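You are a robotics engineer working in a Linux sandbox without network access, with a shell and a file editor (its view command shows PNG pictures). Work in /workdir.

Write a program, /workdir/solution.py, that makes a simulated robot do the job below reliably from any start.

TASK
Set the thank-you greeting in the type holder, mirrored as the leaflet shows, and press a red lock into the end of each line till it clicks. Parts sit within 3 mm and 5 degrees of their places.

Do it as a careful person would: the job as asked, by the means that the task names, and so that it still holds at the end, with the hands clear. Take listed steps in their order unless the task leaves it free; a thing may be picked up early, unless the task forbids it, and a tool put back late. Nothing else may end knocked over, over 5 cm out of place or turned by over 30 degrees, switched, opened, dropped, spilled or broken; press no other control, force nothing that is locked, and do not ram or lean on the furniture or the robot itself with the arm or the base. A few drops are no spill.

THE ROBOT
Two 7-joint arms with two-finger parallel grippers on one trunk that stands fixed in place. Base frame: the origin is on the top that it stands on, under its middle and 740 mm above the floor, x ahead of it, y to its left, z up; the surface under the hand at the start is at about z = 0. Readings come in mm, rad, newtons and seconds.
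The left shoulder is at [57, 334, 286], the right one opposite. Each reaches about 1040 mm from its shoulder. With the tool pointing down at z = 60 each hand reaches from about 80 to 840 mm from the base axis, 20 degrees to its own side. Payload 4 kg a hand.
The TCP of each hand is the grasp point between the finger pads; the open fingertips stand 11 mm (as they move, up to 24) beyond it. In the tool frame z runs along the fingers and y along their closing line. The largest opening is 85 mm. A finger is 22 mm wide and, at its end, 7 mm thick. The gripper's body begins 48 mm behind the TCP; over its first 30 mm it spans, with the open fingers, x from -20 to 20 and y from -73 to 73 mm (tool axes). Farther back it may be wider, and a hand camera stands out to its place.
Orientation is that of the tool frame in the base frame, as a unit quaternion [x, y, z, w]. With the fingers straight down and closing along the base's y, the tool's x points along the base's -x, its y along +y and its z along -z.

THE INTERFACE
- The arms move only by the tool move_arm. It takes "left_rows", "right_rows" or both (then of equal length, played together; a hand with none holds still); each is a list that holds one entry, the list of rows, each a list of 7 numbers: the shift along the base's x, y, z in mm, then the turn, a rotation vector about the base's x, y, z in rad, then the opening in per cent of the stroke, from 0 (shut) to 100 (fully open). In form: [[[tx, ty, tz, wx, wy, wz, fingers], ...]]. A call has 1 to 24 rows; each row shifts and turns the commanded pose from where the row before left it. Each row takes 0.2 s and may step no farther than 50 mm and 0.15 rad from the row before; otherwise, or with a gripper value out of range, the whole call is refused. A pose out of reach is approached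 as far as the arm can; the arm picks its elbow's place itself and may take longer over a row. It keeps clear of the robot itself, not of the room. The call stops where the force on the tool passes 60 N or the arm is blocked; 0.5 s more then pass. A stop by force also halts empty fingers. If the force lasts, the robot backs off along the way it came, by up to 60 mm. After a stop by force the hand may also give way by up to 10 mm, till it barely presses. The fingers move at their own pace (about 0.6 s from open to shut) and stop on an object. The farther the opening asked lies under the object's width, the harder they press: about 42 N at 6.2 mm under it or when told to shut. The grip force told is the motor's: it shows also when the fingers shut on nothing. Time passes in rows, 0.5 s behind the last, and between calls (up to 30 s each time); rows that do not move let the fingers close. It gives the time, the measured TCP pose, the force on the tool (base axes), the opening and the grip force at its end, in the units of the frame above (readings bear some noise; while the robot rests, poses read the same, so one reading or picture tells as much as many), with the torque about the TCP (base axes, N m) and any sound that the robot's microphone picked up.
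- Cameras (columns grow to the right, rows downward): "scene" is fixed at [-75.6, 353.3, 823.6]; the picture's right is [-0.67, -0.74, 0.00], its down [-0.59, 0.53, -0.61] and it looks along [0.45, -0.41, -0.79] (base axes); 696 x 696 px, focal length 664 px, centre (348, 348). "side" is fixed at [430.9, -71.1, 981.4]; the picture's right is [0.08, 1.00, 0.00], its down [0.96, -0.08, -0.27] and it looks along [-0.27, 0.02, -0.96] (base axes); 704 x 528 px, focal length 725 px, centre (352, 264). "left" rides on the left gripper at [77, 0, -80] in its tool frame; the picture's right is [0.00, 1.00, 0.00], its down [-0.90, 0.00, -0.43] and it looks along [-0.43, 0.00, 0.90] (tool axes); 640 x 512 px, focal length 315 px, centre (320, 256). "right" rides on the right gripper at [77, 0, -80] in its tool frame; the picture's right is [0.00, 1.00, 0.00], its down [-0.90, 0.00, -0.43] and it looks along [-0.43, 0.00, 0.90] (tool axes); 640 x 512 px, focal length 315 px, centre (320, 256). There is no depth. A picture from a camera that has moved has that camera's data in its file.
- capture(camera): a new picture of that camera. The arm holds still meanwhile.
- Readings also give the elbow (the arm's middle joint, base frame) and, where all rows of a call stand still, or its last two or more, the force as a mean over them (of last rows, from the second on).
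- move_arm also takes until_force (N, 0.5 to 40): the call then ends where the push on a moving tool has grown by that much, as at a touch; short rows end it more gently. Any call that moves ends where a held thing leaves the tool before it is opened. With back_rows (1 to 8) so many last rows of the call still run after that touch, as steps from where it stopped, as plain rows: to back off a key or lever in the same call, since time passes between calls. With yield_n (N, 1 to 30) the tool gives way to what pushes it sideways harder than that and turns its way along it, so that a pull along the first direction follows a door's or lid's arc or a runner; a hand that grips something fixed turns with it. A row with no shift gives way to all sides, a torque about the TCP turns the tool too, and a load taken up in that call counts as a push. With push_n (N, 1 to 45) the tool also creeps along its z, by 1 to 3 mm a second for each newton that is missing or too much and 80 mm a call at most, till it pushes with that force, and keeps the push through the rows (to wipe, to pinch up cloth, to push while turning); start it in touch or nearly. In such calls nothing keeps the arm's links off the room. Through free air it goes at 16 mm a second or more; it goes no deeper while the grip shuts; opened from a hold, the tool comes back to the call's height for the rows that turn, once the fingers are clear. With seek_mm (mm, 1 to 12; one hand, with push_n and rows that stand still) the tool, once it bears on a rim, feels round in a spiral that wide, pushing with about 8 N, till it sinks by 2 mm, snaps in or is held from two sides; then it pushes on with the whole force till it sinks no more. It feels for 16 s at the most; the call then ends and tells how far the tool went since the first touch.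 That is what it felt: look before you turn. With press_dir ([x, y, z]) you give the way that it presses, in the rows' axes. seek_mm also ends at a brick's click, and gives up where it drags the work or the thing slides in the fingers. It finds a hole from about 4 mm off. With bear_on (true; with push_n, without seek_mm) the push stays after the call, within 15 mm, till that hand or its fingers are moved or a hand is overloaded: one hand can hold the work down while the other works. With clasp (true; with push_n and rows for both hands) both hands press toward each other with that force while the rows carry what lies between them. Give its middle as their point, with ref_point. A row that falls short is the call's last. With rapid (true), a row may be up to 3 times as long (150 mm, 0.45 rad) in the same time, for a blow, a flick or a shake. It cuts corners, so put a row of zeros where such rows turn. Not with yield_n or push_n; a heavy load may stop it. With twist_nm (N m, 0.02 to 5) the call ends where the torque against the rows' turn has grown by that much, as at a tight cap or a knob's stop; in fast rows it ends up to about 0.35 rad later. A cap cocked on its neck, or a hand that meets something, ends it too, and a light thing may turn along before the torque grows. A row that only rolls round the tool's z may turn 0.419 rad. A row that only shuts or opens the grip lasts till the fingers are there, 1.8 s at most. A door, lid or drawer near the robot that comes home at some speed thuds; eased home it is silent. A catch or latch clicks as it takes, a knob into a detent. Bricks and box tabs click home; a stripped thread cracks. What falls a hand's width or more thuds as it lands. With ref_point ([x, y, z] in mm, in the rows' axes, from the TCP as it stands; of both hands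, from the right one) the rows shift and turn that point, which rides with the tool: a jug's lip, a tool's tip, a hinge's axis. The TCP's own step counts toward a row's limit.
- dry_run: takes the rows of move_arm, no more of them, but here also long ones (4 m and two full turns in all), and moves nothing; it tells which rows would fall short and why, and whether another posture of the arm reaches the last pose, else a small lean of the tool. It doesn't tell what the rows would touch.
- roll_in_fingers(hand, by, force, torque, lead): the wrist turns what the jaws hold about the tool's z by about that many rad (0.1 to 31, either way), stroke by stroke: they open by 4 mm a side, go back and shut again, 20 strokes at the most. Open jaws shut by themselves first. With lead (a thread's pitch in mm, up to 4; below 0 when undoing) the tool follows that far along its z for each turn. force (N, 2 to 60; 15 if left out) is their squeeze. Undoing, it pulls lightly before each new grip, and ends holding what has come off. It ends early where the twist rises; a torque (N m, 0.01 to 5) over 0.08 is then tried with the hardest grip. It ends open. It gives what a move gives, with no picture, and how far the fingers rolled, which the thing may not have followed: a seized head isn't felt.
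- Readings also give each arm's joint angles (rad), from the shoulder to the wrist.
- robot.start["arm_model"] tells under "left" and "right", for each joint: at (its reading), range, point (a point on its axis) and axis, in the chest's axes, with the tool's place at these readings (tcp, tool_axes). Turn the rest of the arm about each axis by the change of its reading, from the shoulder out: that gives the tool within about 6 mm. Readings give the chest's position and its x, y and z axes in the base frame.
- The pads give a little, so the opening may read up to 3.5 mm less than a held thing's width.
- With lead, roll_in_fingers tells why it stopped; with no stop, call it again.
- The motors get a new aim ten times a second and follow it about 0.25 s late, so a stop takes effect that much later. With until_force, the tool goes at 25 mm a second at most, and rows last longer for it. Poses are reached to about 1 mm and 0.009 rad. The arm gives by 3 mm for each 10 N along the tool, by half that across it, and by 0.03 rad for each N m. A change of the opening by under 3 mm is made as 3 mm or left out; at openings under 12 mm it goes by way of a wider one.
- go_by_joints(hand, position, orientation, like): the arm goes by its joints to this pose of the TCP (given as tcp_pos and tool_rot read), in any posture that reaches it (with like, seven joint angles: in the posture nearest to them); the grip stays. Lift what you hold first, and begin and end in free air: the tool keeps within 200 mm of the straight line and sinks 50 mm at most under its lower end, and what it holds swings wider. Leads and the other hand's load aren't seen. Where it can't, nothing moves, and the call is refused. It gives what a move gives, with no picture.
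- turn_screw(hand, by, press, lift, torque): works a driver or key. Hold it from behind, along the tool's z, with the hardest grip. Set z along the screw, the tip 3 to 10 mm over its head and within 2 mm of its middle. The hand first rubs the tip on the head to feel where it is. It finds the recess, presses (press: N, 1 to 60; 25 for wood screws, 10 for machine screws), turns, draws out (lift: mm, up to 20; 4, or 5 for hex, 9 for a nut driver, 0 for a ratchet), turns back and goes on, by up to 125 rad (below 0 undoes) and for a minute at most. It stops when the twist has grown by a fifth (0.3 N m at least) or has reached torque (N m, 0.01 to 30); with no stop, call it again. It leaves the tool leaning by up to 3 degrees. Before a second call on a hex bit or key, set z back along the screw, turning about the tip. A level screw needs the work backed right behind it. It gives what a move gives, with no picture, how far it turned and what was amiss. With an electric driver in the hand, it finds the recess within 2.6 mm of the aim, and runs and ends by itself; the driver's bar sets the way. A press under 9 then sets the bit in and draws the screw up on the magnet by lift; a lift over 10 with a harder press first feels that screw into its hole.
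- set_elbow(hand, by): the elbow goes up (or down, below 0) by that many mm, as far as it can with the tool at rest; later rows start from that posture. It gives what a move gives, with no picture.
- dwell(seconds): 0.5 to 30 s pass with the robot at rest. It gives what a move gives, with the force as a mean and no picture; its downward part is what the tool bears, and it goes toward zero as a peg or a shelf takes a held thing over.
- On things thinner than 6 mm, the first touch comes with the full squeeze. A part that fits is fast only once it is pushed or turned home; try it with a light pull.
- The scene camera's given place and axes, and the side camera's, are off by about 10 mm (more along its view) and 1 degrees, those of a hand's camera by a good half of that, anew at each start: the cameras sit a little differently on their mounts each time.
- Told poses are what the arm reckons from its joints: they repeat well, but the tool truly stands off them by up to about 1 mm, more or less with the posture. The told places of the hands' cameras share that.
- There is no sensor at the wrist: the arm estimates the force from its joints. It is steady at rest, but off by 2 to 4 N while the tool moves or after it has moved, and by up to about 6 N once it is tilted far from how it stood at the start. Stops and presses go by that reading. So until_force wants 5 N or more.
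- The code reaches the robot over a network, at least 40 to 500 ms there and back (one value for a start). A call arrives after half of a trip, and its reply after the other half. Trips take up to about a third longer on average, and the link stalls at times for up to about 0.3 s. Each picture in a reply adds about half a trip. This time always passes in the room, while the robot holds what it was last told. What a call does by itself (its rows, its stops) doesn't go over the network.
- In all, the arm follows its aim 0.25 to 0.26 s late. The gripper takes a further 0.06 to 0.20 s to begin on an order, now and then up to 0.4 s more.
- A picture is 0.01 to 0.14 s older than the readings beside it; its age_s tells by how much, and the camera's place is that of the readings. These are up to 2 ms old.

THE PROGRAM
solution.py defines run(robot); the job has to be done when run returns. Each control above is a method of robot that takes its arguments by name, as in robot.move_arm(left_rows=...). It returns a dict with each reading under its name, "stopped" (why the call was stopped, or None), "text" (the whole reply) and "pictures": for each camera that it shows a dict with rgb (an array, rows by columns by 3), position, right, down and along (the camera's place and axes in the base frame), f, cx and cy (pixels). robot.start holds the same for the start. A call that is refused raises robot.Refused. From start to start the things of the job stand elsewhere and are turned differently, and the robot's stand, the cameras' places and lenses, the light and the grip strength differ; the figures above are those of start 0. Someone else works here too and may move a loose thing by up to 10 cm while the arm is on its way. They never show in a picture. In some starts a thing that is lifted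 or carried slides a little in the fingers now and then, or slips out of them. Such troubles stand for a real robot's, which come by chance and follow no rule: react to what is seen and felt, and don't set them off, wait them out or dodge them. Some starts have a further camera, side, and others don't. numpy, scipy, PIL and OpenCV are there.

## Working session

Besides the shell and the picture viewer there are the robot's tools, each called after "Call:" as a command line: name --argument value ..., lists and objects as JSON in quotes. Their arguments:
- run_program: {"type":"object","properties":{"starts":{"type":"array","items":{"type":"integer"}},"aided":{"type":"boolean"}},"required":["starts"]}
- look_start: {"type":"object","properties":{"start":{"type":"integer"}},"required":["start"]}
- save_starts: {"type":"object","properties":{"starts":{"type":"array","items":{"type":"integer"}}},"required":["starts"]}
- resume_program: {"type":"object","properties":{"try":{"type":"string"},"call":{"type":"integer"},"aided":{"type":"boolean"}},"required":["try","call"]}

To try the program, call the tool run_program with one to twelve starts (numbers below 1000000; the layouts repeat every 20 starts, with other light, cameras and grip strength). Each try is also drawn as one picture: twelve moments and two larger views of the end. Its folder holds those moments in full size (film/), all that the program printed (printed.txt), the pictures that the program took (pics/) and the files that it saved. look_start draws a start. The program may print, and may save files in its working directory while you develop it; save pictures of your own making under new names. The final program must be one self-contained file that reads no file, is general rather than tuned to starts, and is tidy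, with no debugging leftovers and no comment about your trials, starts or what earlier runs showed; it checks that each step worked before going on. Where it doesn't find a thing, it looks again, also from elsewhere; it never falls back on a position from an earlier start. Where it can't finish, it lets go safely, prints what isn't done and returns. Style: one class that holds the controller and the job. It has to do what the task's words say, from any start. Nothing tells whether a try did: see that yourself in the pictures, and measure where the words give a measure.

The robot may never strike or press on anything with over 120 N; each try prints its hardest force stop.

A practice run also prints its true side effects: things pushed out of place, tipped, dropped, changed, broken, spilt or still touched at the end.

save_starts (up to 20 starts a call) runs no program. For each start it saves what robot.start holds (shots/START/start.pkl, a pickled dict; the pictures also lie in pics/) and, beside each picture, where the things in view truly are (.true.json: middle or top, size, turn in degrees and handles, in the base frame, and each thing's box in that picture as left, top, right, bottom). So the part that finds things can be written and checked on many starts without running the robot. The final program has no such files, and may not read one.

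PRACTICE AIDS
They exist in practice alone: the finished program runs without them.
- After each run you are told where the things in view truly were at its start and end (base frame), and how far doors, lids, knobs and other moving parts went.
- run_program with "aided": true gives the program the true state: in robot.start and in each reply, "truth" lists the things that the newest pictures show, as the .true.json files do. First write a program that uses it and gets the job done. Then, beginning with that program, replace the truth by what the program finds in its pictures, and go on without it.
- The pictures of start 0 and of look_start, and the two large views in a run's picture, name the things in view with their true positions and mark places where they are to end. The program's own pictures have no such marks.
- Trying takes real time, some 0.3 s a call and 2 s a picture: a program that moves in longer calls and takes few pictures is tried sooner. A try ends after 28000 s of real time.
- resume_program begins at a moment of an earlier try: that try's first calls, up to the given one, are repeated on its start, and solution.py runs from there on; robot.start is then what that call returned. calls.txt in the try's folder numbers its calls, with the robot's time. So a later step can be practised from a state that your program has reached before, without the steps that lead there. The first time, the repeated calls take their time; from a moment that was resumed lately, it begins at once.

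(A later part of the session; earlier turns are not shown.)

```bash
cd /workdir && sed -n 1,420p dev/p2.py
```

```text
# ---------------------------------------------------------------- the hand's geometry

HANDS = {"left": 1, "right": -1}
SHOULDER, WRIST, NEAREST, FARTHEST = np.array([57.0, 334.0, 286.0]), 309.5, 249.0, 725.0
DOWN, CAMERA, STROKE = turn(Y, 180), np.array([77.0, 0.0, -80.0]), 85.0
BULK = [box(38, 98, -46, 46, -115, -68), box(-46, 46, -46, 46, -360, -150)]
PAD, BITE, PLAY, GAP, HOVER = 11.0, 8.0, 3.0, 2.5, 37.0
TIP_PITCH, SET_PITCH = -30, 60


def make_slots():
    """Every part's place in the holder, in the leaflet's order."""
    slots = []
    for y, line in zip(LINE_Y, LINES):
        x = CHANNEL_X
        for kind in line:
            slots.append(Record(kind=kind, pose=shift(x - WIDTH[kind] / 2, y, FLOOR + BODY / 2)))
            x -= WIDTH[kind]
    return slots + [Record(kind="lock", pose=shift(LOCK_X, y, FLOOR + LOCK_HEIGHT / 2))
                    for y in LINE_Y]


def raised(pose, by):
    return shift(z=by) @ pose


def hovering(pose):
    """The pose above a grip in which the hand, with what it holds, clears all the parts."""
    return raised(pose, HOVER + 0.35 * (180 - tilt(pose)))


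def alike(first, second, within, angle):
    return (np.linalg.norm((first - second)[:2, 3]) < within
            and np.linalg.norm(rotation_between(first, second)) < angle)


def arm_line(hand, pose):
    """From the shoulder to the wrist."""
    return pose[:3, 3] - WRIST * pose[:3, 2] - SHOULDER * (1, HANDS[hand], 1)


def roll(hand, pose):
    """The tool's turn against the arm, from 0 to 360; the last joint cannot pass over 0."""
    return (bearing(pose[:, 1]) - 90 - bearing(arm_line(hand, pose))) % 360


def strain(hand, pose):
    """How awkward a pose is for an arm; infinite out of its reach."""
    reach = np.linalg.norm(arm_line(hand, pose))
    if not NEAREST < reach < FARTHEST:
        return np.inf
    return max(0, 275 - reach, reach - 690) + 1.5 * max(0, abs(roll(hand, pose) - 180) - 140)


@functools.lru_cache
def hand_points(opening):
    """Points on the gripper's edges, close together on the fingers."""
    points = []
    for middle, half in gripper_boxes(opening) + BULK:
        step = 3.5 if half[0] < 12 else 12.0
        grid = np.stack(np.meshgrid(*[np.linspace(-1, 1, int(2 * h / step) + 2) for h in half]), -1)
        points.append(middle + half * grid[(abs(grid) == 1).sum(-1) >= 2])
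    return np.vstack(points)


def upward(pose):
    """The part's own axis that points most nearly up."""
    axis = abs(pose[2, :3]).argmax()
    return np.eye(3)[axis] * np.sign(pose[2, axis])


def basis(closing, up):
    return frame(np.stack([np.cross(closing, up), closing, up], axis=1))


def make_grip(kind, up, closing, pitch, offset=0.0, bite=BITE):
    """A grip from above, in the part's own frame. A positive pitch lifts the camera."""
    half = SHAPES[kind].half
    width, top = 2 * half @ abs(closing), half @ abs(up)
    tip = max(top - bite, 1.7 + PAD * abs(np.sin(np.radians(pitch))) - top)
    pose = (basis(closing, up) @ shift(offset, 0, tip) @ DOWN @ turn(Y, pitch)
            @ shift(z=-fingertip(width)))
    return Record(pose=pose, width=width, closing=closing, up=up, pitch=pitch)


def setting_grips(kind):
    """Grips with which a part goes into its line, clear of the part before it."""
    offset = max(0.0, 14 - WIDTH[kind] / 2 - (kind == "lock"))
    return [make_grip(kind, Z, way * Y, pitch, -way * offset, bite)
            for pitch, bite in ((0, BITE), (12, 7), (-12, 7), (24, 5.5), (-24, 5.5))
            for way in (1, -1)]


def closings(kind, up):
    return [way * axis for axis in np.eye(3) for way in (1, -1)
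            if not axis @ up and SHAPES[kind].half @ axis < 20]


def moving_grips(kind, up):
    """Grips that take a part elsewhere and leave it the same way up."""
    offsets = (0, -25, 25) if kind == "border" else (0, -7, 7)
    return [make_grip(kind, up, closing, pitch, offset) for closing in closings(kind, up)
            for pitch in (0, 15, -15, 30, -30) for offset in offsets]


def tipping_grips(kind, up):
    """Slanted grips that bring a fallen part a quarter turn nearer to upright."""
    grips = []
    for closing in closings(kind, up):
        then_up = np.cross(up, closing)
        if then_up[2] > up[2]:
            offset = max(0.0, 1.7 + PAD * np.sin(np.radians(SET_PITCH))
                         - SHAPES[kind].half @ abs(then_up))
            grips.append(make_grip(kind, up, closing, TIP_PITCH, -offset))
            grips[-1].up = then_up
    return grips


def camera_over(point, height, yaw, slant):
    """The tool's pose from which the camera sees the point `slant` degrees off the vertical."""
    return (level(*point, yaw) @ shift(-height * np.tan(np.radians(slant)), 0, height)
            @ DOWN @ turn(Y, 13.5 - slant) @ shift(*-CAMERA))


# ---------------------------------------------------------------- the controller and the job

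class Setback(Exception):
    """A step did not work out; the job goes on from a fresh look."""


class Hopeless(Exception):
    """The job cannot be finished."""


class Typesetter:
    def __init__(self, robot):
        self.robot, self.reading = robot, robot.start
        self.hand = "left"
        self.fingers = dict.fromkeys(HANDS, STROKE)
        self.mount = dict.fromkeys(HANDS, np.eye(4))
        self.slots = make_slots()
        self.holder, self.boards = None, []
        self.loose, self.doubtful, self.seated, self.locked = [], [], [], []
        self.held, self.clicks, self.misses = None, 0, []

    # ------------------------------------------------------------ moving

    def tool(self):
        rotation = Rotation.from_quat(self.reading[self.hand + "_tool_rot"]).as_matrix()
        return frame(rotation, self.reading[self.hand + "_tcp_pos"])

    def opening(self):
        return self.reading[self.hand + "_grip_width"]

    def rows(self, poses):
        fingers = 100 * self.fingers[self.hand] / STROKE
        return [np.r_[end[:3, 3] - start[:3, 3], np.radians(rotation_between(start, end)),
                      fingers].tolist() for start, end in zip(poses, poses[1:])]

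    def play(self, poses, **options):
        """Moves through the poses and tells whether the arm went all the way."""
        rows = self.rows(poses)
        for first in range(0, len(rows), 24):
            self.reading = self.robot.move_arm(**{self.hand + "_rows": [rows[first:first + 24]]},
                                               **options)
            self.clicks += any(sound in str(self.reading.get("heard")) for sound in ("snap", "click"))
            if self.held and self.opening() < self.held.width - 4:
                kind, self.held = self.held.kind, None
                raise Setback(f"the {kind} slipped out of the fingers")
            if self.reading["stopped"]:
                return False
        return True

    def path(self, start, goal, spin, stride, swing):
        """Even steps to the goal that turn by `spin` about the vertical and skirt the shoulder."""
        lean = rotation_between(start, turn(Z, -spin) @ goal)
        count = int(max(distance(start, goal) / stride,
                        (abs(spin) + np.linalg.norm(lean)) / swing)) + 1
        least = min(np.linalg.norm(arm_line(self.hand, pose)) for pose in (start, goal))
        poses = [start]
        for share in np.arange(1, count + 1) / count:
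            pose = turn(Z, share * spin) @ turn(lean, share) @ start
            pose[:3, 3] = start[:3, 3] + share * (goal - start)[:3, 3]
            arm = arm_line(self.hand, pose)
            radius = np.sqrt(max(0, min(least, NEAREST + 15) ** 2 - arm[2] ** 2))
            pose[:2, 3] += unit(arm[:2]) * max(0, radius - np.linalg.norm(arm[:2]))
            poses.append(pose)
        if max(map(distance, poses, poses[1:])) > 1.1 * stride:
            return self.path(start, goal, spin, stride, 0.8 * swing)
        return poses

    def winding(self):
        """The present roll, with the full turns that the wrist's joints show."""
        joints = np.degrees(self.reading[self.hand + "_joint angles"])
        rough = 180 - HANDS[self.hand] * (joints[4] + joints[6])
        return rough + wrap(roll(self.hand, self.tool()) - rough)

    def route(self, start, winding, goal, stride, swing):
        sweep = wrap(bearing(arm_line(self.hand, goal)) - bearing(arm_line(self.hand, start)))
        return self.path(start, goal, roll(self.hand, goal) - winding + sweep, stride, swing)

    def reachable(self, *goals):
        poses, winding = [self.tool()], self.winding()
        for goal in goals:
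            poses += self.route(poses[-1], winding, goal, 200, 50)[1:]
            winding = roll(self.hand, goal)
        try:
            reply = self.robot.dry_run(**{self.hand + "_rows": [self.rows(poses)]})
        except self.robot.Refused:
            return False
        return "every row is in reach" in reply["text"]

    def travel(self, goal):
        """A longer way through free air, turning the way that the wrist allows."""
        self.play(self.route(self.tool(), self.winding(), goal, 30 if self.held else 45, 8))
        if self.reading["stopped"] or not self.settle(goal, 3.0, 2.0):
            self.misses.append(goal)
            raise Setback("the hand did not get where it was sent")

    def move(self, goal, stride=20.0, **options):
        return self.play(self.path(self.tool(), goal, 0, stride, 4), **options)

    def settle(self, goal, within=0.5, angle=0.35):
        for attempt in range(4):
            tool = self.tool()
            if distance(tool, goal) < within and np.linalg.norm(rotation_between(tool, goal)) < angle:
                return True
            if attempt == 3 or distance(tool, goal) > 30:
                return False
            self.move(goal)

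    def lower(self, goal, beyond=0.0, force=8):
        """Goes down to the goal or a touch, and tells how far above the goal that was."""
        self.move(raised(goal, -beyond), 4.5, until_force=force)
        return self.tool()[2, 3] - goal[2, 3]

    def rise(self, by=HOVER):
        if by > 1:
            self.move(raised(self.tool(), by))

    def set_fingers(self, opening):
        self.fingers[self.hand] = opening
        self.play([np.eye(4)] * 2)

    def park(self):
        self.rise(120 - self.tool()[2, 3])
        side = HANDS[self.hand]
        goal = level(490, 400 * side, 520, 180 + 10 * side) @ DOWN @ turn(Y, 40)
        if distance(self.tool(), goal) > 10:
            self.travel(goal)

    def use(self, hand):
        if hand != self.hand:
            self.park()
            self.hand = hand

    # ------------------------------------------------------------ what stands where

    def in_holder(self, slot):
        return Record(kind=slot.kind, pose=self.holder.pose @ slot.pose)

    def things(self, without=None):
        things = self.boards + self.loose + [self.in_holder(slot) for slot in self.seated]
        things += [self.holder] if self.holder else []
        if self.held and without is not self.held:
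            things.append(Record(kind=self.held.kind, pose=self.tool() @ inverse(self.held.grip)))
        return [thing for thing in things if thing is not without]

    def solids(self, without=None):
        return solids_of(self.things(without))

    def floors(self, point):
        """The heights on which a part might rest at this point."""
        if (abs(apply(inverse(self.holder.pose), point)[:2]) < (HOLDER_X, HOLDER_Y)).all():
            return [FLOOR, RAIL, FLOOR + BODY + RELIEF]
        for board in self.boards:
            if (abs(apply(inverse(board.pose), point)[:2]) < (BOARD_X, BOARD_Y)).all():
                return [BOARD_FLOOR]
        return [0.0] if len(self.boards) == 2 else [0.0, BOARD_FLOOR]

    def bounds(self):
        """The corners of the patch of table that the job's things take up."""
        corners = np.vstack([box_corners(*solid) for solid in self.solids(self.held)])
        return corners.min(0), corners.max(0)

    def trespass(self, pose, bounds):
        """How far the hand reaches to where the leaflet or other things may stand."""
        low, high = bounds
        boxes = placed(pose, gripper_boxes(32) + BULK)
        x, y, z = np.vstack([box_corners(*solid) for solid in boxes]).T
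        behind = np.minimum(x - high[0] - 20 - z / 2, 290 - z)
        beside = np.minimum(np.maximum(y - high[1], low[1] - y) - 20, 50 - z)
        return max(0, 2 * behind.max(), beside.max())

    # ------------------------------------------------------------ looking

    def look(self):
        picture = self.robot.capture(camera=self.hand)["pictures"][self.hand]
        return make_view(picture, self.mount[self.hand], self.tool(), self.opening())

    def look_at(self, point, height, yaw=0.0, slant=0.0, hands=None):
        """A view of the point, with the camera turned as nearly to `yaw` as suits the arm."""
        options = []
        for hand, change in itertools.product(hands or [self.hand], range(-180, 180, 15)):
            pose = camera_over(point, height, yaw + change, slant)
            cost = strain(hand, pose) + 0.6 * abs(change) + 30 * (hand != self.hand)
            if self.boards:
                cost += 10 * self.trespass(pose, self.bounds())
            options.append((cost, hand, pose))
        for cost, hand, pose in sorted(options, key=lambda option: option[0])[:6]:
            if cost < 300:
                self.use(hand)
                if self.reachable(pose):
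                    self.travel(pose)
                    return self.look()
        return None

    def spot_holder(self, view, slack):
        """The holder as the view shows it, wherever it stands; None if it does not."""
        guesses = holder_guesses(view) + ([self.holder.pose] if self.holder else [])
        fits = [fit([view], "holder", guess, solids_of(
                    Record(kind=slot.kind, pose=guess @ slot.pose) for slot in self.seated), slack)
                for guess in guesses]
        return max((one for one in fits if one.support > 0.6), key=lambda one: one.support,
                   default=None)

    def find_holder(self, slack=(8, 8, 0.7, 0.1, 0.1, 3)):
        side = HANDS[self.hand]
        spots = [(self.holder.pose[:2, 3], 220)] if self.holder else []
        spots += [((250, 30 * side), 340), ((200, -100 * side), 260), ((250, 130 * side), 260),
                  ((300, -30 * side), 260), ((250, -230 * side), 300), ((250, 280 * side), 300)]
        for point, height in spots:
            view = self.look_at((*point, 0), height, 20 * side)
            found = view and self.spot_holder(view, slack)
            if found:
                self.holder = found
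                return view
        raise Setback("the holder is not to be seen")

    def track_holder(self, view):
        """Brings the holder's pose up to date, if the view shows it where it was."""
        found = fit([view], "holder", self.holder.pose, self.solids(self.holder),
                    (3, 3, 0.7, 0.1, 0.1, 2))
        if found.support > 0.5:
            self.holder = found
        return found.support > 0.5

    def calibrate(self):
        """Finds how the camera truly sits on the hand, from views all round the holder."""
        loosely, sightings = (10, 10, 12, 1.5, 1.5, 2), []
        self.mount[self.hand] = np.eye(4)
        views = [self.find_holder(loosely)]
        middle = np.r_[self.holder.pose[:2, 3], RAIL]
        azimuth = bearing(middle - SHOULDER * (1, HANDS[self.hand], 1))
        for turned, slant, aside in ((45, 28, 55), (135, -8, -55), (225, 28, 55), (315, -8, -55)):
            yaw = azimuth + turned * HANDS[self.hand]
            views.append(self.look_at(middle + aside * turn(Z, yaw)[:3, 1], 175, yaw, slant))
        for view in filter(None, views):
            found = self.spot_holder(view, loosely)
            if found:
                found = fit([view], "holder", found.pose, [], loosely, (2, 1.5))
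                sightings.append((view.told, inverse(view.camera) @ found.pose))

        def errors(values):
            holder = inverse(level(*values[6:8], 0, values[8]))
            gaps = [holder @ told @ twist(values[:6]) @ seen for told, seen in sightings]
            return np.concatenate([np.r_[gap[:3, 3] / 0.5, rotation_between(np.eye(4), gap) / 0.2]
                                   for gap in gaps])

        if len(sightings) < 4:
            raise Setback("too few views of the holder to calibrate the camera")
        best = least_squares(errors, np.r_[np.zeros(6), middle[:2], bearing(self.holder.pose[:, 0])])
        if abs(best.fun).max() > 5:
            raise Setback("the views of the holder do not agree")
        self.mount[self.hand] = twist(best.x[:6])
        self.holder = Record(kind="holder", pose=level(*best.x[6:8], 0, best.x[8]))

    def match(self, view, kind, pose, solids, slack, axes=np.eye(3)):
        """Fits a part to the view and judges whether it is really there."""
        part = fit([view], kind, pose, solids, slack, axes=axes)
        part.score = likeness(view, kind, part.pose, solids)
        part.good = part.support > 0.45 and part.score > (0.85 if kind == "lock" else 0.76)
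        part.score += part.overall
        return part

    def match_resting(self, view, kind, guess, solids):
        """Fits a part that lies flat on what is under it, or else leans on something."""
        parts = []
        for floor in self.floors(guess[:3, 3]):
            pose = guess.copy()
            pose[:3, 3] = slide_to_height(view, guess[:3, 3], floor + underside(kind, guess))
            parts.append(self.match(view, kind, pose, solids, (3, 3, 0.5, 0.3, 0.3, 6)))
        best = max(parts, key=lambda part: part.score)
        if not best.good and best.score > 0.9:
            return self.match(view, kind, best.pose, solids, (4, 4, 4, 10, 10, 6))
        return best

    def blocks_in(self, view, solids):
        parts = [self.match_resting(view, kind, guess, solids)
                 for kind, guess in glyph_guesses(view, BOARD_FLOOR + BODY + RELIEF / 2)
                 if likeness(view, kind, guess, solids) > 0.4]
        found = []
        for part in sorted(parts, key=lambda part: -part.score):
            taken = solids_of(found + [self.in_holder(slot) for slot in self.seated])
            if part.good and (not taken or clearance(part.pose[None, :3, 3], taken) > 5):
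                found.append(part)
        return found

    def locks_in(self, view, solids, blocks):
        mask = view.red & ~covered(view, view.gripper + solids_of(blocks), 1.0)
        mask &= ~covered(view, solids_of(map(self.in_holder, self.seated)), 1.0)
        plan, found = plan_of(view, 15), []
        left = (pick_up_colours(mask, plan.pixels) > 0.5) & plan.seen
        thickness = cv2.distanceTransform(left.astype(np.uint8), cv2.DIST_L2, 5)
        for at in peaks(cv2.GaussianBlur(thickness, (0, 0), 2), 4, 8, 12):
            point = plan.points[tuple(at)]
            guesses = outline_guesses(view, mask, "lock", point, self.floors(point)[0])
            top = max(score for score, _ in guesses)
```

```bash
cd /workdir && sed -n 280,365p dev/p1.py
```

```text
    ray = local[:, -1:] - local[:, :-1]
    ray[abs(ray) < 1e-9] = 1e-9
    low, high = (0.1 - half - local[:, :-1]) / ray, (half - 0.1 - local[:, :-1]) / ray
    enter, leave = np.minimum(low, high).max(2), np.maximum(low, high).min(2)
    return ((leave > np.maximum(enter, 0)) & (enter < 1)).any(0)


def clearance(points, solids):
    """The least distance from the points to the solids; below zero inside one."""
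    local, half = in_solid_frames(points, solids)
    beyond = abs(local) - half
    return (np.linalg.norm(np.maximum(beyond, 0), axis=2) + np.minimum(beyond.max(2), 0)).min()


# ---------------------------------------------------------------- pictures

def make_view(picture, mount, tool, opening):
    """A picture with its camera's pose and with colour maps that are free of its cast."""
    axes = np.stack([picture["right"], picture["down"], picture["along"]], axis=1)
    told = frame(Rotation.from_matrix(axes).as_matrix(), picture["position"])
    image = cv2.GaussianBlur(np.asarray(picture["rgb"], np.float32), (0, 0), 0.7)
    red, green, blue = np.moveaxis(np.log(image + 10), 2, 0)
    warmth, redness = red - blue, red - 2 * green + blue
    grey = (green >= np.percentile(green, 55)) & (warmth < np.percentile(warmth, 80))
    if grey.any():
        warmth, redness = warmth - np.median(warmth[grey]), redness - np.median(redness[grey])
    return Record(told=told, camera=told @ mount, focal=picture["f"], tool=tool, image=image,
                  centre=np.array([picture["cx"], picture["cy"]]) - 0.5,
                  size=np.array(image.shape[1::-1]), light=blue, warmth=warmth,
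                  red=(redness > 0.3) & (warmth > 0.2),
                  wood=(warmth > 0.27) & (redness < 0.3) & (redness > -0.55),
                  gripper=placed(tool, gripper_boxes(opening, 0.8)))


def project(view, points, camera=None):
    local = apply(inverse(view.camera if camera is None else camera), points)
    return view.focal * local[..., :2] / np.maximum(local[..., 2:], 1.0) + view.centre


def slide_to_height(view, point, z):
    """The point at height z that looks the same from the camera."""
    eye = view.camera[:3, 3]
    return eye + (point - eye) * (z - eye[2]) / (point[2] - eye[2])


def pick_up_colours(image, pixels):
    pixels = np.clip(pixels, -50, 5000).astype(np.float32)
    return cv2.remap(image.astype(np.float32, copy=False), pixels[..., 0], pixels[..., 1],
                     cv2.INTER_LINEAR)


def in_picture(view, pixels, margin):
    return ((pixels > margin) & (pixels < view.size - 1 - margin)).all(-1)


def silhouette(view, points):
    mask = np.zeros(view.red.shape, np.uint8)
    hull = cv2.convexHull(np.clip(project(view, points), -3000, 3000).astype(np.float32))
    cv2.fillConvexPoly(mask, np.round(hull * 8).astype(np.int32), 1, shift=3)
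    return mask.astype(bool)


def covered(view, solids, grow=0):
    mask = np.zeros(view.red.shape, bool)
    for pose, half in solids:
        mask |= silhouette(view, box_corners(pose, half + grow))
    return mask


def plan_of(view, z):
    """A millimetre grid on the plane z: its points, their pixels and which are in sight."""
    x, y = np.meshgrid(np.arange(*AREA[:2]), np.arange(*AREA[2:]))
    points = np.stack([x, y, np.full(x.shape, z)], axis=-1).astype(float)
    pixels = project(view, points)
    steep = unit(view.camera[:3, 3] - points)[..., 2] > 0.6
    free = pick_up_colours(covered(view, view.gripper), pixels) < 0.5
    return Record(points=points, pixels=pixels, seen=in_picture(view, pixels, 2) & steep & free)


def peaks(scores, least, apart, count):
    """Row and column of the highest local maxima."""
    top = cv2.dilate(scores, np.ones((2 * apart + 1, 2 * apart + 1), np.uint8))
    found = np.argwhere((scores >= top) & (scores > least))
    return found[np.argsort(-scores[tuple(found.T)])[:count]]
```

```bash
cd /workdir && sed -n 420,830p dev/p2.py
```

```text
            top = max(score for score, _ in guesses)
            parts = [self.match_resting(view, "lock", guess, solids + solids_of(blocks))
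                     for score, guess in guesses if score > max(0.5, top - 0.12)]
            best = max((part for part in parts if part.good), key=lambda part: part.score,
                       default=None)
            if best and all(distance(best.pose, other.pose) > 12 for other in found):
                found.append(best)
        return found

    def survey(self, view):
        """Takes note of the boards and loose parts; a part on the bare table must show twice."""
        if len(self.boards) < 2:
            self.boards += [board for board in find_boards(view, self.solids())
                            if all(distance(board.pose, known.pose) > 100 for known in self.boards)]
        solids = solids_of([self.holder] + self.boards)
        blocks = self.blocks_in(view, solids)
        for part in blocks + self.locks_in(view, solids, blocks):
            before = [old for old in self.loose + self.doubtful if distance(old.pose, part.pose) < 12]
            again = any(old.kind == part.kind and distance(old.pose, part.pose) < 6 for old in before)
            for old in before:
                self.forget(old)
            part.checked = part.kind != "lock" or tilt(part.pose) < 30
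            on_table = self.floors(part.pose[:3, 3])[0] == 0
            (self.doubtful if on_table and not again else self.loose).append(part)

    def survey_at(self, spot, height, yaw, hands=HANDS):
        view = self.look_at((*spot, 0), height, yaw, hands=hands)
        if view:
            self.survey(view)

    def forget(self, part):
        self.loose = [other for other in self.loose if other is not part]
        self.doubtful = [other for other in self.doubtful if other is not part]

    def candidates(self, kind):
        return [part for part in self.loose if part.kind == kind]

    def search(self, kind):
        """Looks from one place after another until a part of this kind is known."""
        low, high = self.bounds()
        here = np.clip(self.tool()[:2, 3], low[:2], high[:2] - (60, 0))
        spots = [thing.pose[:2, 3] for thing in self.boards + [self.holder]]
        spots += [(x, y) for x in (170, high[0] - 60) for y in np.linspace(low[1], high[1], 4)]
        spots = [here] + sorted(spots, key=lambda spot: np.linalg.norm(spot - here))
        for yaw, spot in itertools.product((0, 180), spots):
            for part in self.doubtful:
                if part.kind == kind and not self.candidates(kind):
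                    self.survey_at(part.pose[:2, 3] - (30, 0), 190, yaw)
                    self.forget(part)
            if self.candidates(kind):
                return
            self.survey_at(spot, 220, yaw)
        raise Hopeless(f"no {kind} is to be seen")

    def confirm(self, view, part, both_ways=False):
        """Refits a loose part in a close view; surveys the view if the part is not there."""
        poses = [part.pose] + ([part.pose @ turn(Y, 180)] if both_ways else [])
        fits = [self.match(view, part.kind, pose, self.solids(part), (3, 3, 1, 1, 1, 5))
                for pose in poses]
        best = max(fits, key=lambda one: one.score)
        if not best.good:
            self.forget(part)
            self.survey(view)
            raise Setback(f"the {part.kind} is not where it was")
        part.pose = best.pose

    def examine(self, lock):
        """Looks at a fallen lock's profile, to tell its tapered end from its top."""
        middle, yaw = lock.pose[:3, 3], bearing(lock.pose[:, 1])
        yaw = min((yaw, yaw + 180), key=lambda one: self.cost_of(
            self.hand, camera_over(middle, 115, one, 35), self.bounds()))
        view = self.look_at(middle, 115, yaw, 35, HANDS)
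        if view:
            self.confirm(view, lock, both_ways=True)
        lock.checked = True

    def check_held(self, view):
        """Brings the grip up to date, as the part may have slid in the fingers."""
        tool, kind = self.tool(), self.held.kind
        middle = inverse(self.held.grip)[:3, 3]
        slides = [shift(x, 0, z) @ shift(*middle) @ turn(Y, angle) @ shift(*-middle)
                  for x, z, angle in itertools.product((0, -4, 4), (0, 4), (0, -12, 12))]
        fits = []
        for slide in slides:
            fits.append(self.match(view, kind, tool @ slide @ inverse(self.held.grip), [],
                                   (2, 0.5, 2, 0.3, 4, 0.5), tool[:3, :3]))
            if fits[0].good and fits[0].overall > 0.7:
                break
        best = max(fits, key=lambda one: one.score)
        if best.good:
            self.held.grip = inverse(best.pose) @ tool

    # ------------------------------------------------------------ planning

    def room(self, pose, opening, solids):
        """The clearance round the gripper at this pose."""
        points = apply(pose, hand_points(opening))
        points = points[points[:, 2] < 60]
        return min(points[:, 2].min(), clearance(points, solids)) if len(points) else 30.0

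    def cost_of(self, hand, pose, bounds):
        cost = max(strain(hand, pose), strain(hand, hovering(pose)))
        if cost < np.inf:
            cost += 3 * self.trespass(pose, bounds)
            cost += 150 * sum(alike(pose, miss, 5, 8) for miss in self.misses)
        return cost

    def picks(self, part, pose, grips):
        """The ways to take the part, were it at this pose, with each hand."""
        solids, bounds = self.solids(part), self.bounds()
        for grip in grips:
            room = self.room(pose @ grip.pose, grip.width + 2 * PLAY, solids)
            for hand in HANDS if room > 1.0 else ():
                cost = (self.cost_of(hand, pose @ grip.pose, bounds) + 3 * abs(grip.pitch)
                        + 10 * max(0, 3 - room) + 30 * (hand != self.hand))
                if cost < np.inf:
                    yield Record(cost=cost, hand=hand, grip=grip, part=part, pose=pose)

    def setting_moves(self, part, pose, slot):
        """Moves that take an upright part from this pose straight to its slot."""
        if tilt(pose) > 30:
            return
        solids, bounds, target = self.solids(part), self.bounds(), self.in_holder(slot).pose
        for angle in (0, 180) if part.kind in SAME_BOTH_WAYS else (0,):
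            for move in self.picks(part, pose @ turn(Z, angle), setting_grips(part.kind)):
                start, end = move.pose @ move.grip.pose, target @ move.grip.pose
                move.cost += (self.cost_of(move.hand, end, bounds) + 0.05 * distance(start, end)
                              + 0.1 * abs(roll(move.hand, end) - roll(move.hand, start)))
                if move.cost < np.inf and self.room(end, DEPTH, solids) > 0.5:
                    move.target, move.slot = target, slot
                    yield move

    def free_spots(self, part):
        """Flat places with room for a part, each with a cost, and what stands round them."""
        corners = np.vstack([box_corners(*solid) for solid in solids_of(self.boards + [self.holder])])
        walls = [(pose, half) for pose, half in self.solids(part) if pose[2, 3] + half[2] > 7]
        spots = []
        for x in np.arange(140, corners[:, 0].max() - 30, 20):
            for y in np.arange(corners[:, 1].min() + 30, corners[:, 1].max() - 30, 20):
                floors, room = self.floors((x, y, 0)), clearance(np.array([[x, y, 8.0]]), walls)
                cost = min(strain(hand, level(x, y, 40, 180) @ DOWN) for hand in HANDS)
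                if len(floors) < 3 and room > 18 and cost < np.inf:
                    cost += 2 * max(0, 42 - room) + 20 * (floors[0] == 0) + 100 * (len(floors) - 1)
                    spots.append((cost, np.array([x, y, floors[0]])))
        return spots, walls

    def put_downs(self, hand, part, grip, start):
        """Poses in which the hand can put the part down with `grip.up` upward, the best first."""
        spots, walls = self.free_spots(part)
        solids, bounds, options = self.solids(part), self.bounds(), []
        rest = inverse(basis(grip.closing, grip.up))
        rests = [level(0, 0, underside(part.kind, rest), yaw) @ rest for yaw in range(0, 360, 30)]
        lean = np.sin(np.radians(tilt(rest @ grip.pose)))
        for cost, spot in spots:
            here = []
            for target in (shift(*spot) @ rest for rest in rests):
                end = target @ grip.pose
                here.append((cost + strain(hand, end) + 0.15 * distance(start, end)
                             + 0.1 * abs(roll(hand, end) - roll(hand, start))
                             + lean * abs(roll(hand, end) - 180), target))
            options += sorted(here, key=lambda option: option[0])[:2]
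        for cost, target in sorted(options, key=lambda option: option[0])[:150]:
            end = target @ grip.pose
            if (cost < np.inf and self.cost_of(hand, end, bounds) < strain(hand, end) + 40
                    and clearance(apply(target, SHAPES[part.kind].points), walls) > 5
                    and self.room(end, grip.width + 2 * PLAY, solids) > 1.0):
                yield target

    def within_grasp(self, part, pose, slot):
        """Whether the next move could go on from this pose."""
        moves = (self.setting_moves(part, pose, slot) if tilt(pose) < 30
                 else self.picks(part, pose, tipping_grips(part.kind, upward(pose))))
        return any(move.cost < (130 if tilt(pose) < 30 else 200) for move in moves)

    def staging_moves(self, parts, grips, slot=None):
        """Moves that put one of the parts down elsewhere, ready for its slot if that is given."""
        picks = [move for part in parts
                 for move in self.picks(part, part.pose, grips(part.kind, upward(part.pose)))]
        for move in sorted(picks, key=lambda move: move.cost)[:8]:
            targets = self.put_downs(move.hand, move.part, move.grip, move.pose @ move.grip.pose)
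            targets = (target for target in itertools.islice(targets, 25)
                       if distance(target, move.pose) > 40 * (slot is None)
                       and (slot is None or self.within_grasp(move.part, target, slot)))
            for target in itertools.islice(targets, 3):
                yield Record(**vars(move), target=target, slot=None)

    def plan(self, slot):
        """The next move for a slot: set its part, stand it up, shift it, or clear its way."""
        parts = self.candidates(slot.kind)
        direct = sorted((move for part in parts for move in self.setting_moves(part, part.pose, slot)),
                        key=lambda move: move.cost)
        fallen = [part for part in parts if tilt(part.pose) > 30]
        if not direct and not all(part.checked for part in fallen):
            self.examine(next(part for part in fallen if not part.checked))
            return self.plan(slot)
        neighbours = [other for other in self.loose for part in parts if other is not part
                      and clearance(other.pose[None, :3, 3], solids_of([part])) < 40]
        for move in itertools.chain((move for move in direct if move.cost < 200),
                                    self.staging_moves(fallen, tipping_grips, slot),
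                                    self.staging_moves(parts, moving_grips, slot),
                                    (move for move in direct if move.cost >= 200),
                                    self.staging_moves(neighbours, moving_grips)):
            start, end = move.pose @ move.grip.pose, move.target @ move.grip.pose
            self.use(move.hand)
            if self.reachable(hovering(start), start, hovering(start), hovering(end), end):
                return move
        raise Hopeless(f"there is no way to take the {slot.kind}")

    # ------------------------------------------------------------ handling the parts

    def pick(self, move):
        part, grip = move.part, move.grip
        part.pose, self.fingers[self.hand] = move.pose, grip.width + 2 * PLAY
        self.travel(hovering(part.pose @ grip.pose))
        self.confirm(self.look(), part)
        goal = part.pose @ grip.pose
        self.move(raised(goal, 26))
        landed = self.lower(goal) > 2.5
        if not landed:
            self.set_fingers(0)
        if landed or abs(self.opening() - grip.width) > 3:
            self.misses.append(goal)
            self.set_fingers(grip.width + 2 * PLAY)
            self.move(hovering(goal))
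            self.forget(part)
            self.survey(self.look())
            raise Setback(f"the fingers missed the {part.kind}")
        off = (inverse(goal) @ self.tool())[:3, 3]
        self.forget(part)
        self.held = Record(kind=part.kind, grip=grip.pose @ shift(off[0], 0, off[2]),
                           width=grip.width, closing=grip.closing, up=grip.up)
        self.move(hovering(goal))

    def release(self, play):
        """Lets go and rises; the part counts as loose until it is seen in its slot."""
        part = Record(kind=self.held.kind, pose=self.tool() @ inverse(self.held.grip), checked=True)
        opening, self.held = self.held.width + 2 * play, None
        self.loose.append(part)
        self.set_fingers(opening)
        self.move(hovering(self.tool()))
        return part

    def put_down(self, target):
        self.travel(hovering(target @ self.held.grip))
        self.check_held(self.look())
        goal = target @ self.held.grip
        self.move(raised(goal, 26))
        if self.lower(goal, 8) > 4:
            self.misses.append(goal)
            raise Setback(f"something is in the way under the {self.held.kind}")
        self.release(PLAY)

    def set_aside(self):
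        """Puts what the hand still holds down on a free spot."""
        held = self.held
        grip = Record(pose=held.grip, width=held.width, closing=held.closing, up=held.up)
        for target in itertools.islice(self.put_downs(self.hand, held, grip, self.tool()), 12):
            if self.reachable(hovering(target @ held.grip), target @ held.grip):
                return self.put_down(target)
        raise Hopeless(f"there is no room to put the {held.kind} down")

    def sight_slot(self, entry):
        """Brings the part over its slot and looks at both it and the holder."""
        for _ in range(3):
            self.travel(hovering(self.holder.pose @ entry @ self.held.grip))
            view = self.look()
            self.check_held(view)
            if self.track_holder(view):
                return
            self.find_holder()
        raise Setback("the holder does not show well from over the slot")

    def seat(self, slot):
        """Lowers the held part into its line and slides a block up to the one before it."""
        lock = slot.kind == "lock"
        entry = slot.pose @ shift(0 if lock else -GAP)
        for aside in (0, 0, 0.8, -0.8):
            self.sight_slot(entry)
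            goal = self.holder.pose @ entry @ shift(y=aside) @ self.held.grip
            over_rails = raised(goal, RAIL - FLOOR + 2.5)
            self.move(raised(goal, 28))
            if self.lower(over_rails) < 2:
                self.settle(over_rails)
                if -3.5 < self.lower(goal, 6, 12 if lock else 8) < 4.5:
                    break
            self.move(hovering(goal))
        else:
            raise Setback(f"the {slot.kind} does not go into its line")
        if not lock:
            snug = self.holder.pose @ slot.pose @ shift(0.5, aside) @ self.held.grip
            self.move(raised(snug, self.tool()[2, 3] - snug[2, 3] + 0.3), 1.5)
        part = self.release(2.0)
        view = self.look()
        self.track_holder(view)
        self.confirm(view, part)

    def in_place(self, pose, slot):
        target = self.in_holder(slot).pose
        angles = (0, 180) if slot.kind in SAME_BOTH_WAYS else (0,)
        return (abs(pose[2, 3] - target[2, 3]) < (5 if slot.kind == "lock" else 2.5)
                and any(alike(pose @ turn(Z, angle), target, 3, 5) for angle in angles))

    def fill(self, slot):
        """Goes on, move by move, until the slot's part has been seen sitting in it."""
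        for _ in range(6):
            if self.held:
                self.set_aside()
            if not self.candidates(slot.kind):
                self.search(slot.kind)
            for part in self.candidates(slot.kind):
                if self.in_place(part.pose, slot):
                    self.forget(part)
                    self.seated.append(slot)
                    return
            move = self.plan(slot)
            self.pick(move)
            if move.slot:
                self.clicks = 0
                self.seat(slot)
            else:
                self.put_down(move.target)
        raise Setback(f"the {slot.kind} is still not in its place")

    def press(self, slot):
        """Presses a lock home with the shut fingers, a little harder each time, till it clicks."""
        if not self.clicks:
            top = self.in_holder(slot).pose @ shift(-5.5, 0, LOCK_HEIGHT / 2 + fingertip(0))
            goals = [(hand, top @ turn(Z, angle) @ DOWN) for hand in HANDS for angle in (0, 180)]
            hand, goal = min(goals, key=lambda one: self.cost_of(*one, self.bounds())
                             + 100 * (one[0] != self.hand) + 100 * (not alike(one[1], self.tool(), 20, 20)))
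            self.use(hand)
            self.fingers[hand] = 0
            self.travel(raised(goal, 22))
            self.lower(goal, 5)
            depth, unloaded = 0, min(0, self.reading[hand + "_ft_force"][2])
            while not self.clicks and depth < 22 and self.reading[hand + "_ft_force"][2] - unloaded < 49:
                if not self.play([np.eye(4)] + [shift(z=-2.5)] * 2):
                    break
                depth += 2.5
            self.play([np.eye(4), shift(z=depth + 5)])
            self.move(hovering(goal))
        if not self.clicks:
            self.find_holder()
            raise Setback("the lock has not clicked")
        self.locked.append(slot)

    # ------------------------------------------------------------ the job

    def persist(self, step, *arguments, tries=3):
        for _ in range(tries):
            try:
                return step(*arguments)
            except (Setback, self.robot.Refused) as setback:
                print(f"Trying again: {setback}.")
                self.rise(85 - self.tool()[2, 3])
        raise Hopeless(f"{step.__name__} failed {tries} times")

    def explore(self):
        """Calibrates each hand's camera and looks over the things on its side."""
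        for self.hand in HANDS:
            self.rise(380 - self.tool()[2, 3])
        for hand, side in HANDS.items():
            self.use(hand)
            self.persist(self.calibrate)
            self.persist(self.survey_at, (250, 200 * side), 290, 20 * side, [hand])

    def inspect(self):
        """A last look: a slot counts as done only if its part still sits in it."""
        unseen = list(self.seated)
        for yaw in (0, 180, 90):
            view = self.look_at(self.holder.pose[:3, 3], 190, yaw)
            if view and self.track_holder(view):
                for slot in list(unseen):
                    others = [self.in_holder(other) for other in self.seated if other is not slot]
                    part = self.match(view, slot.kind, self.in_holder(slot).pose,
                                      solids_of(others + [self.holder]), (2, 2, 1, 1, 1, 3))
                    if part.good and self.in_place(part.pose, slot):
                        unseen = [other for other in unseen if other is not slot]
            if not unseen:
                break
        self.seated = [slot for slot in self.seated if all(slot is not other for other in unseen)]

    def withdraw(self):
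        """Lets go of anything held, on whatever is under it, and takes the hand away."""
        if self.held:
            self.lower(raised(self.tool(), -self.tool()[2, 3]))
            self.release(PLAY)
        self.park()

    def run(self):
        try:
            self.explore()
            for slot in self.slots:
                self.persist(self.fill, slot, tries=8)
                if slot.kind == "lock":
                    self.persist(self.press, slot)
            self.persist(self.inspect)
        except (Hopeless, Setback, self.robot.Refused) as trouble:
            print(f"Giving up: {trouble}.")
        try:
            self.persist(self.withdraw)
        except Hopeless as trouble:
            print(f"The hand is not clear: {trouble}.")
        undone = [slot.kind for slot in self.slots
                  if all(slot is not other for other in self.seated)
                  or slot.kind == "lock" and all(slot is not other for other in self.locked)]
        print("Not done: " + ", ".join(undone) if undone else "The greeting is set and locked.")


def run(robot):
    Typesetter(robot).run()
```

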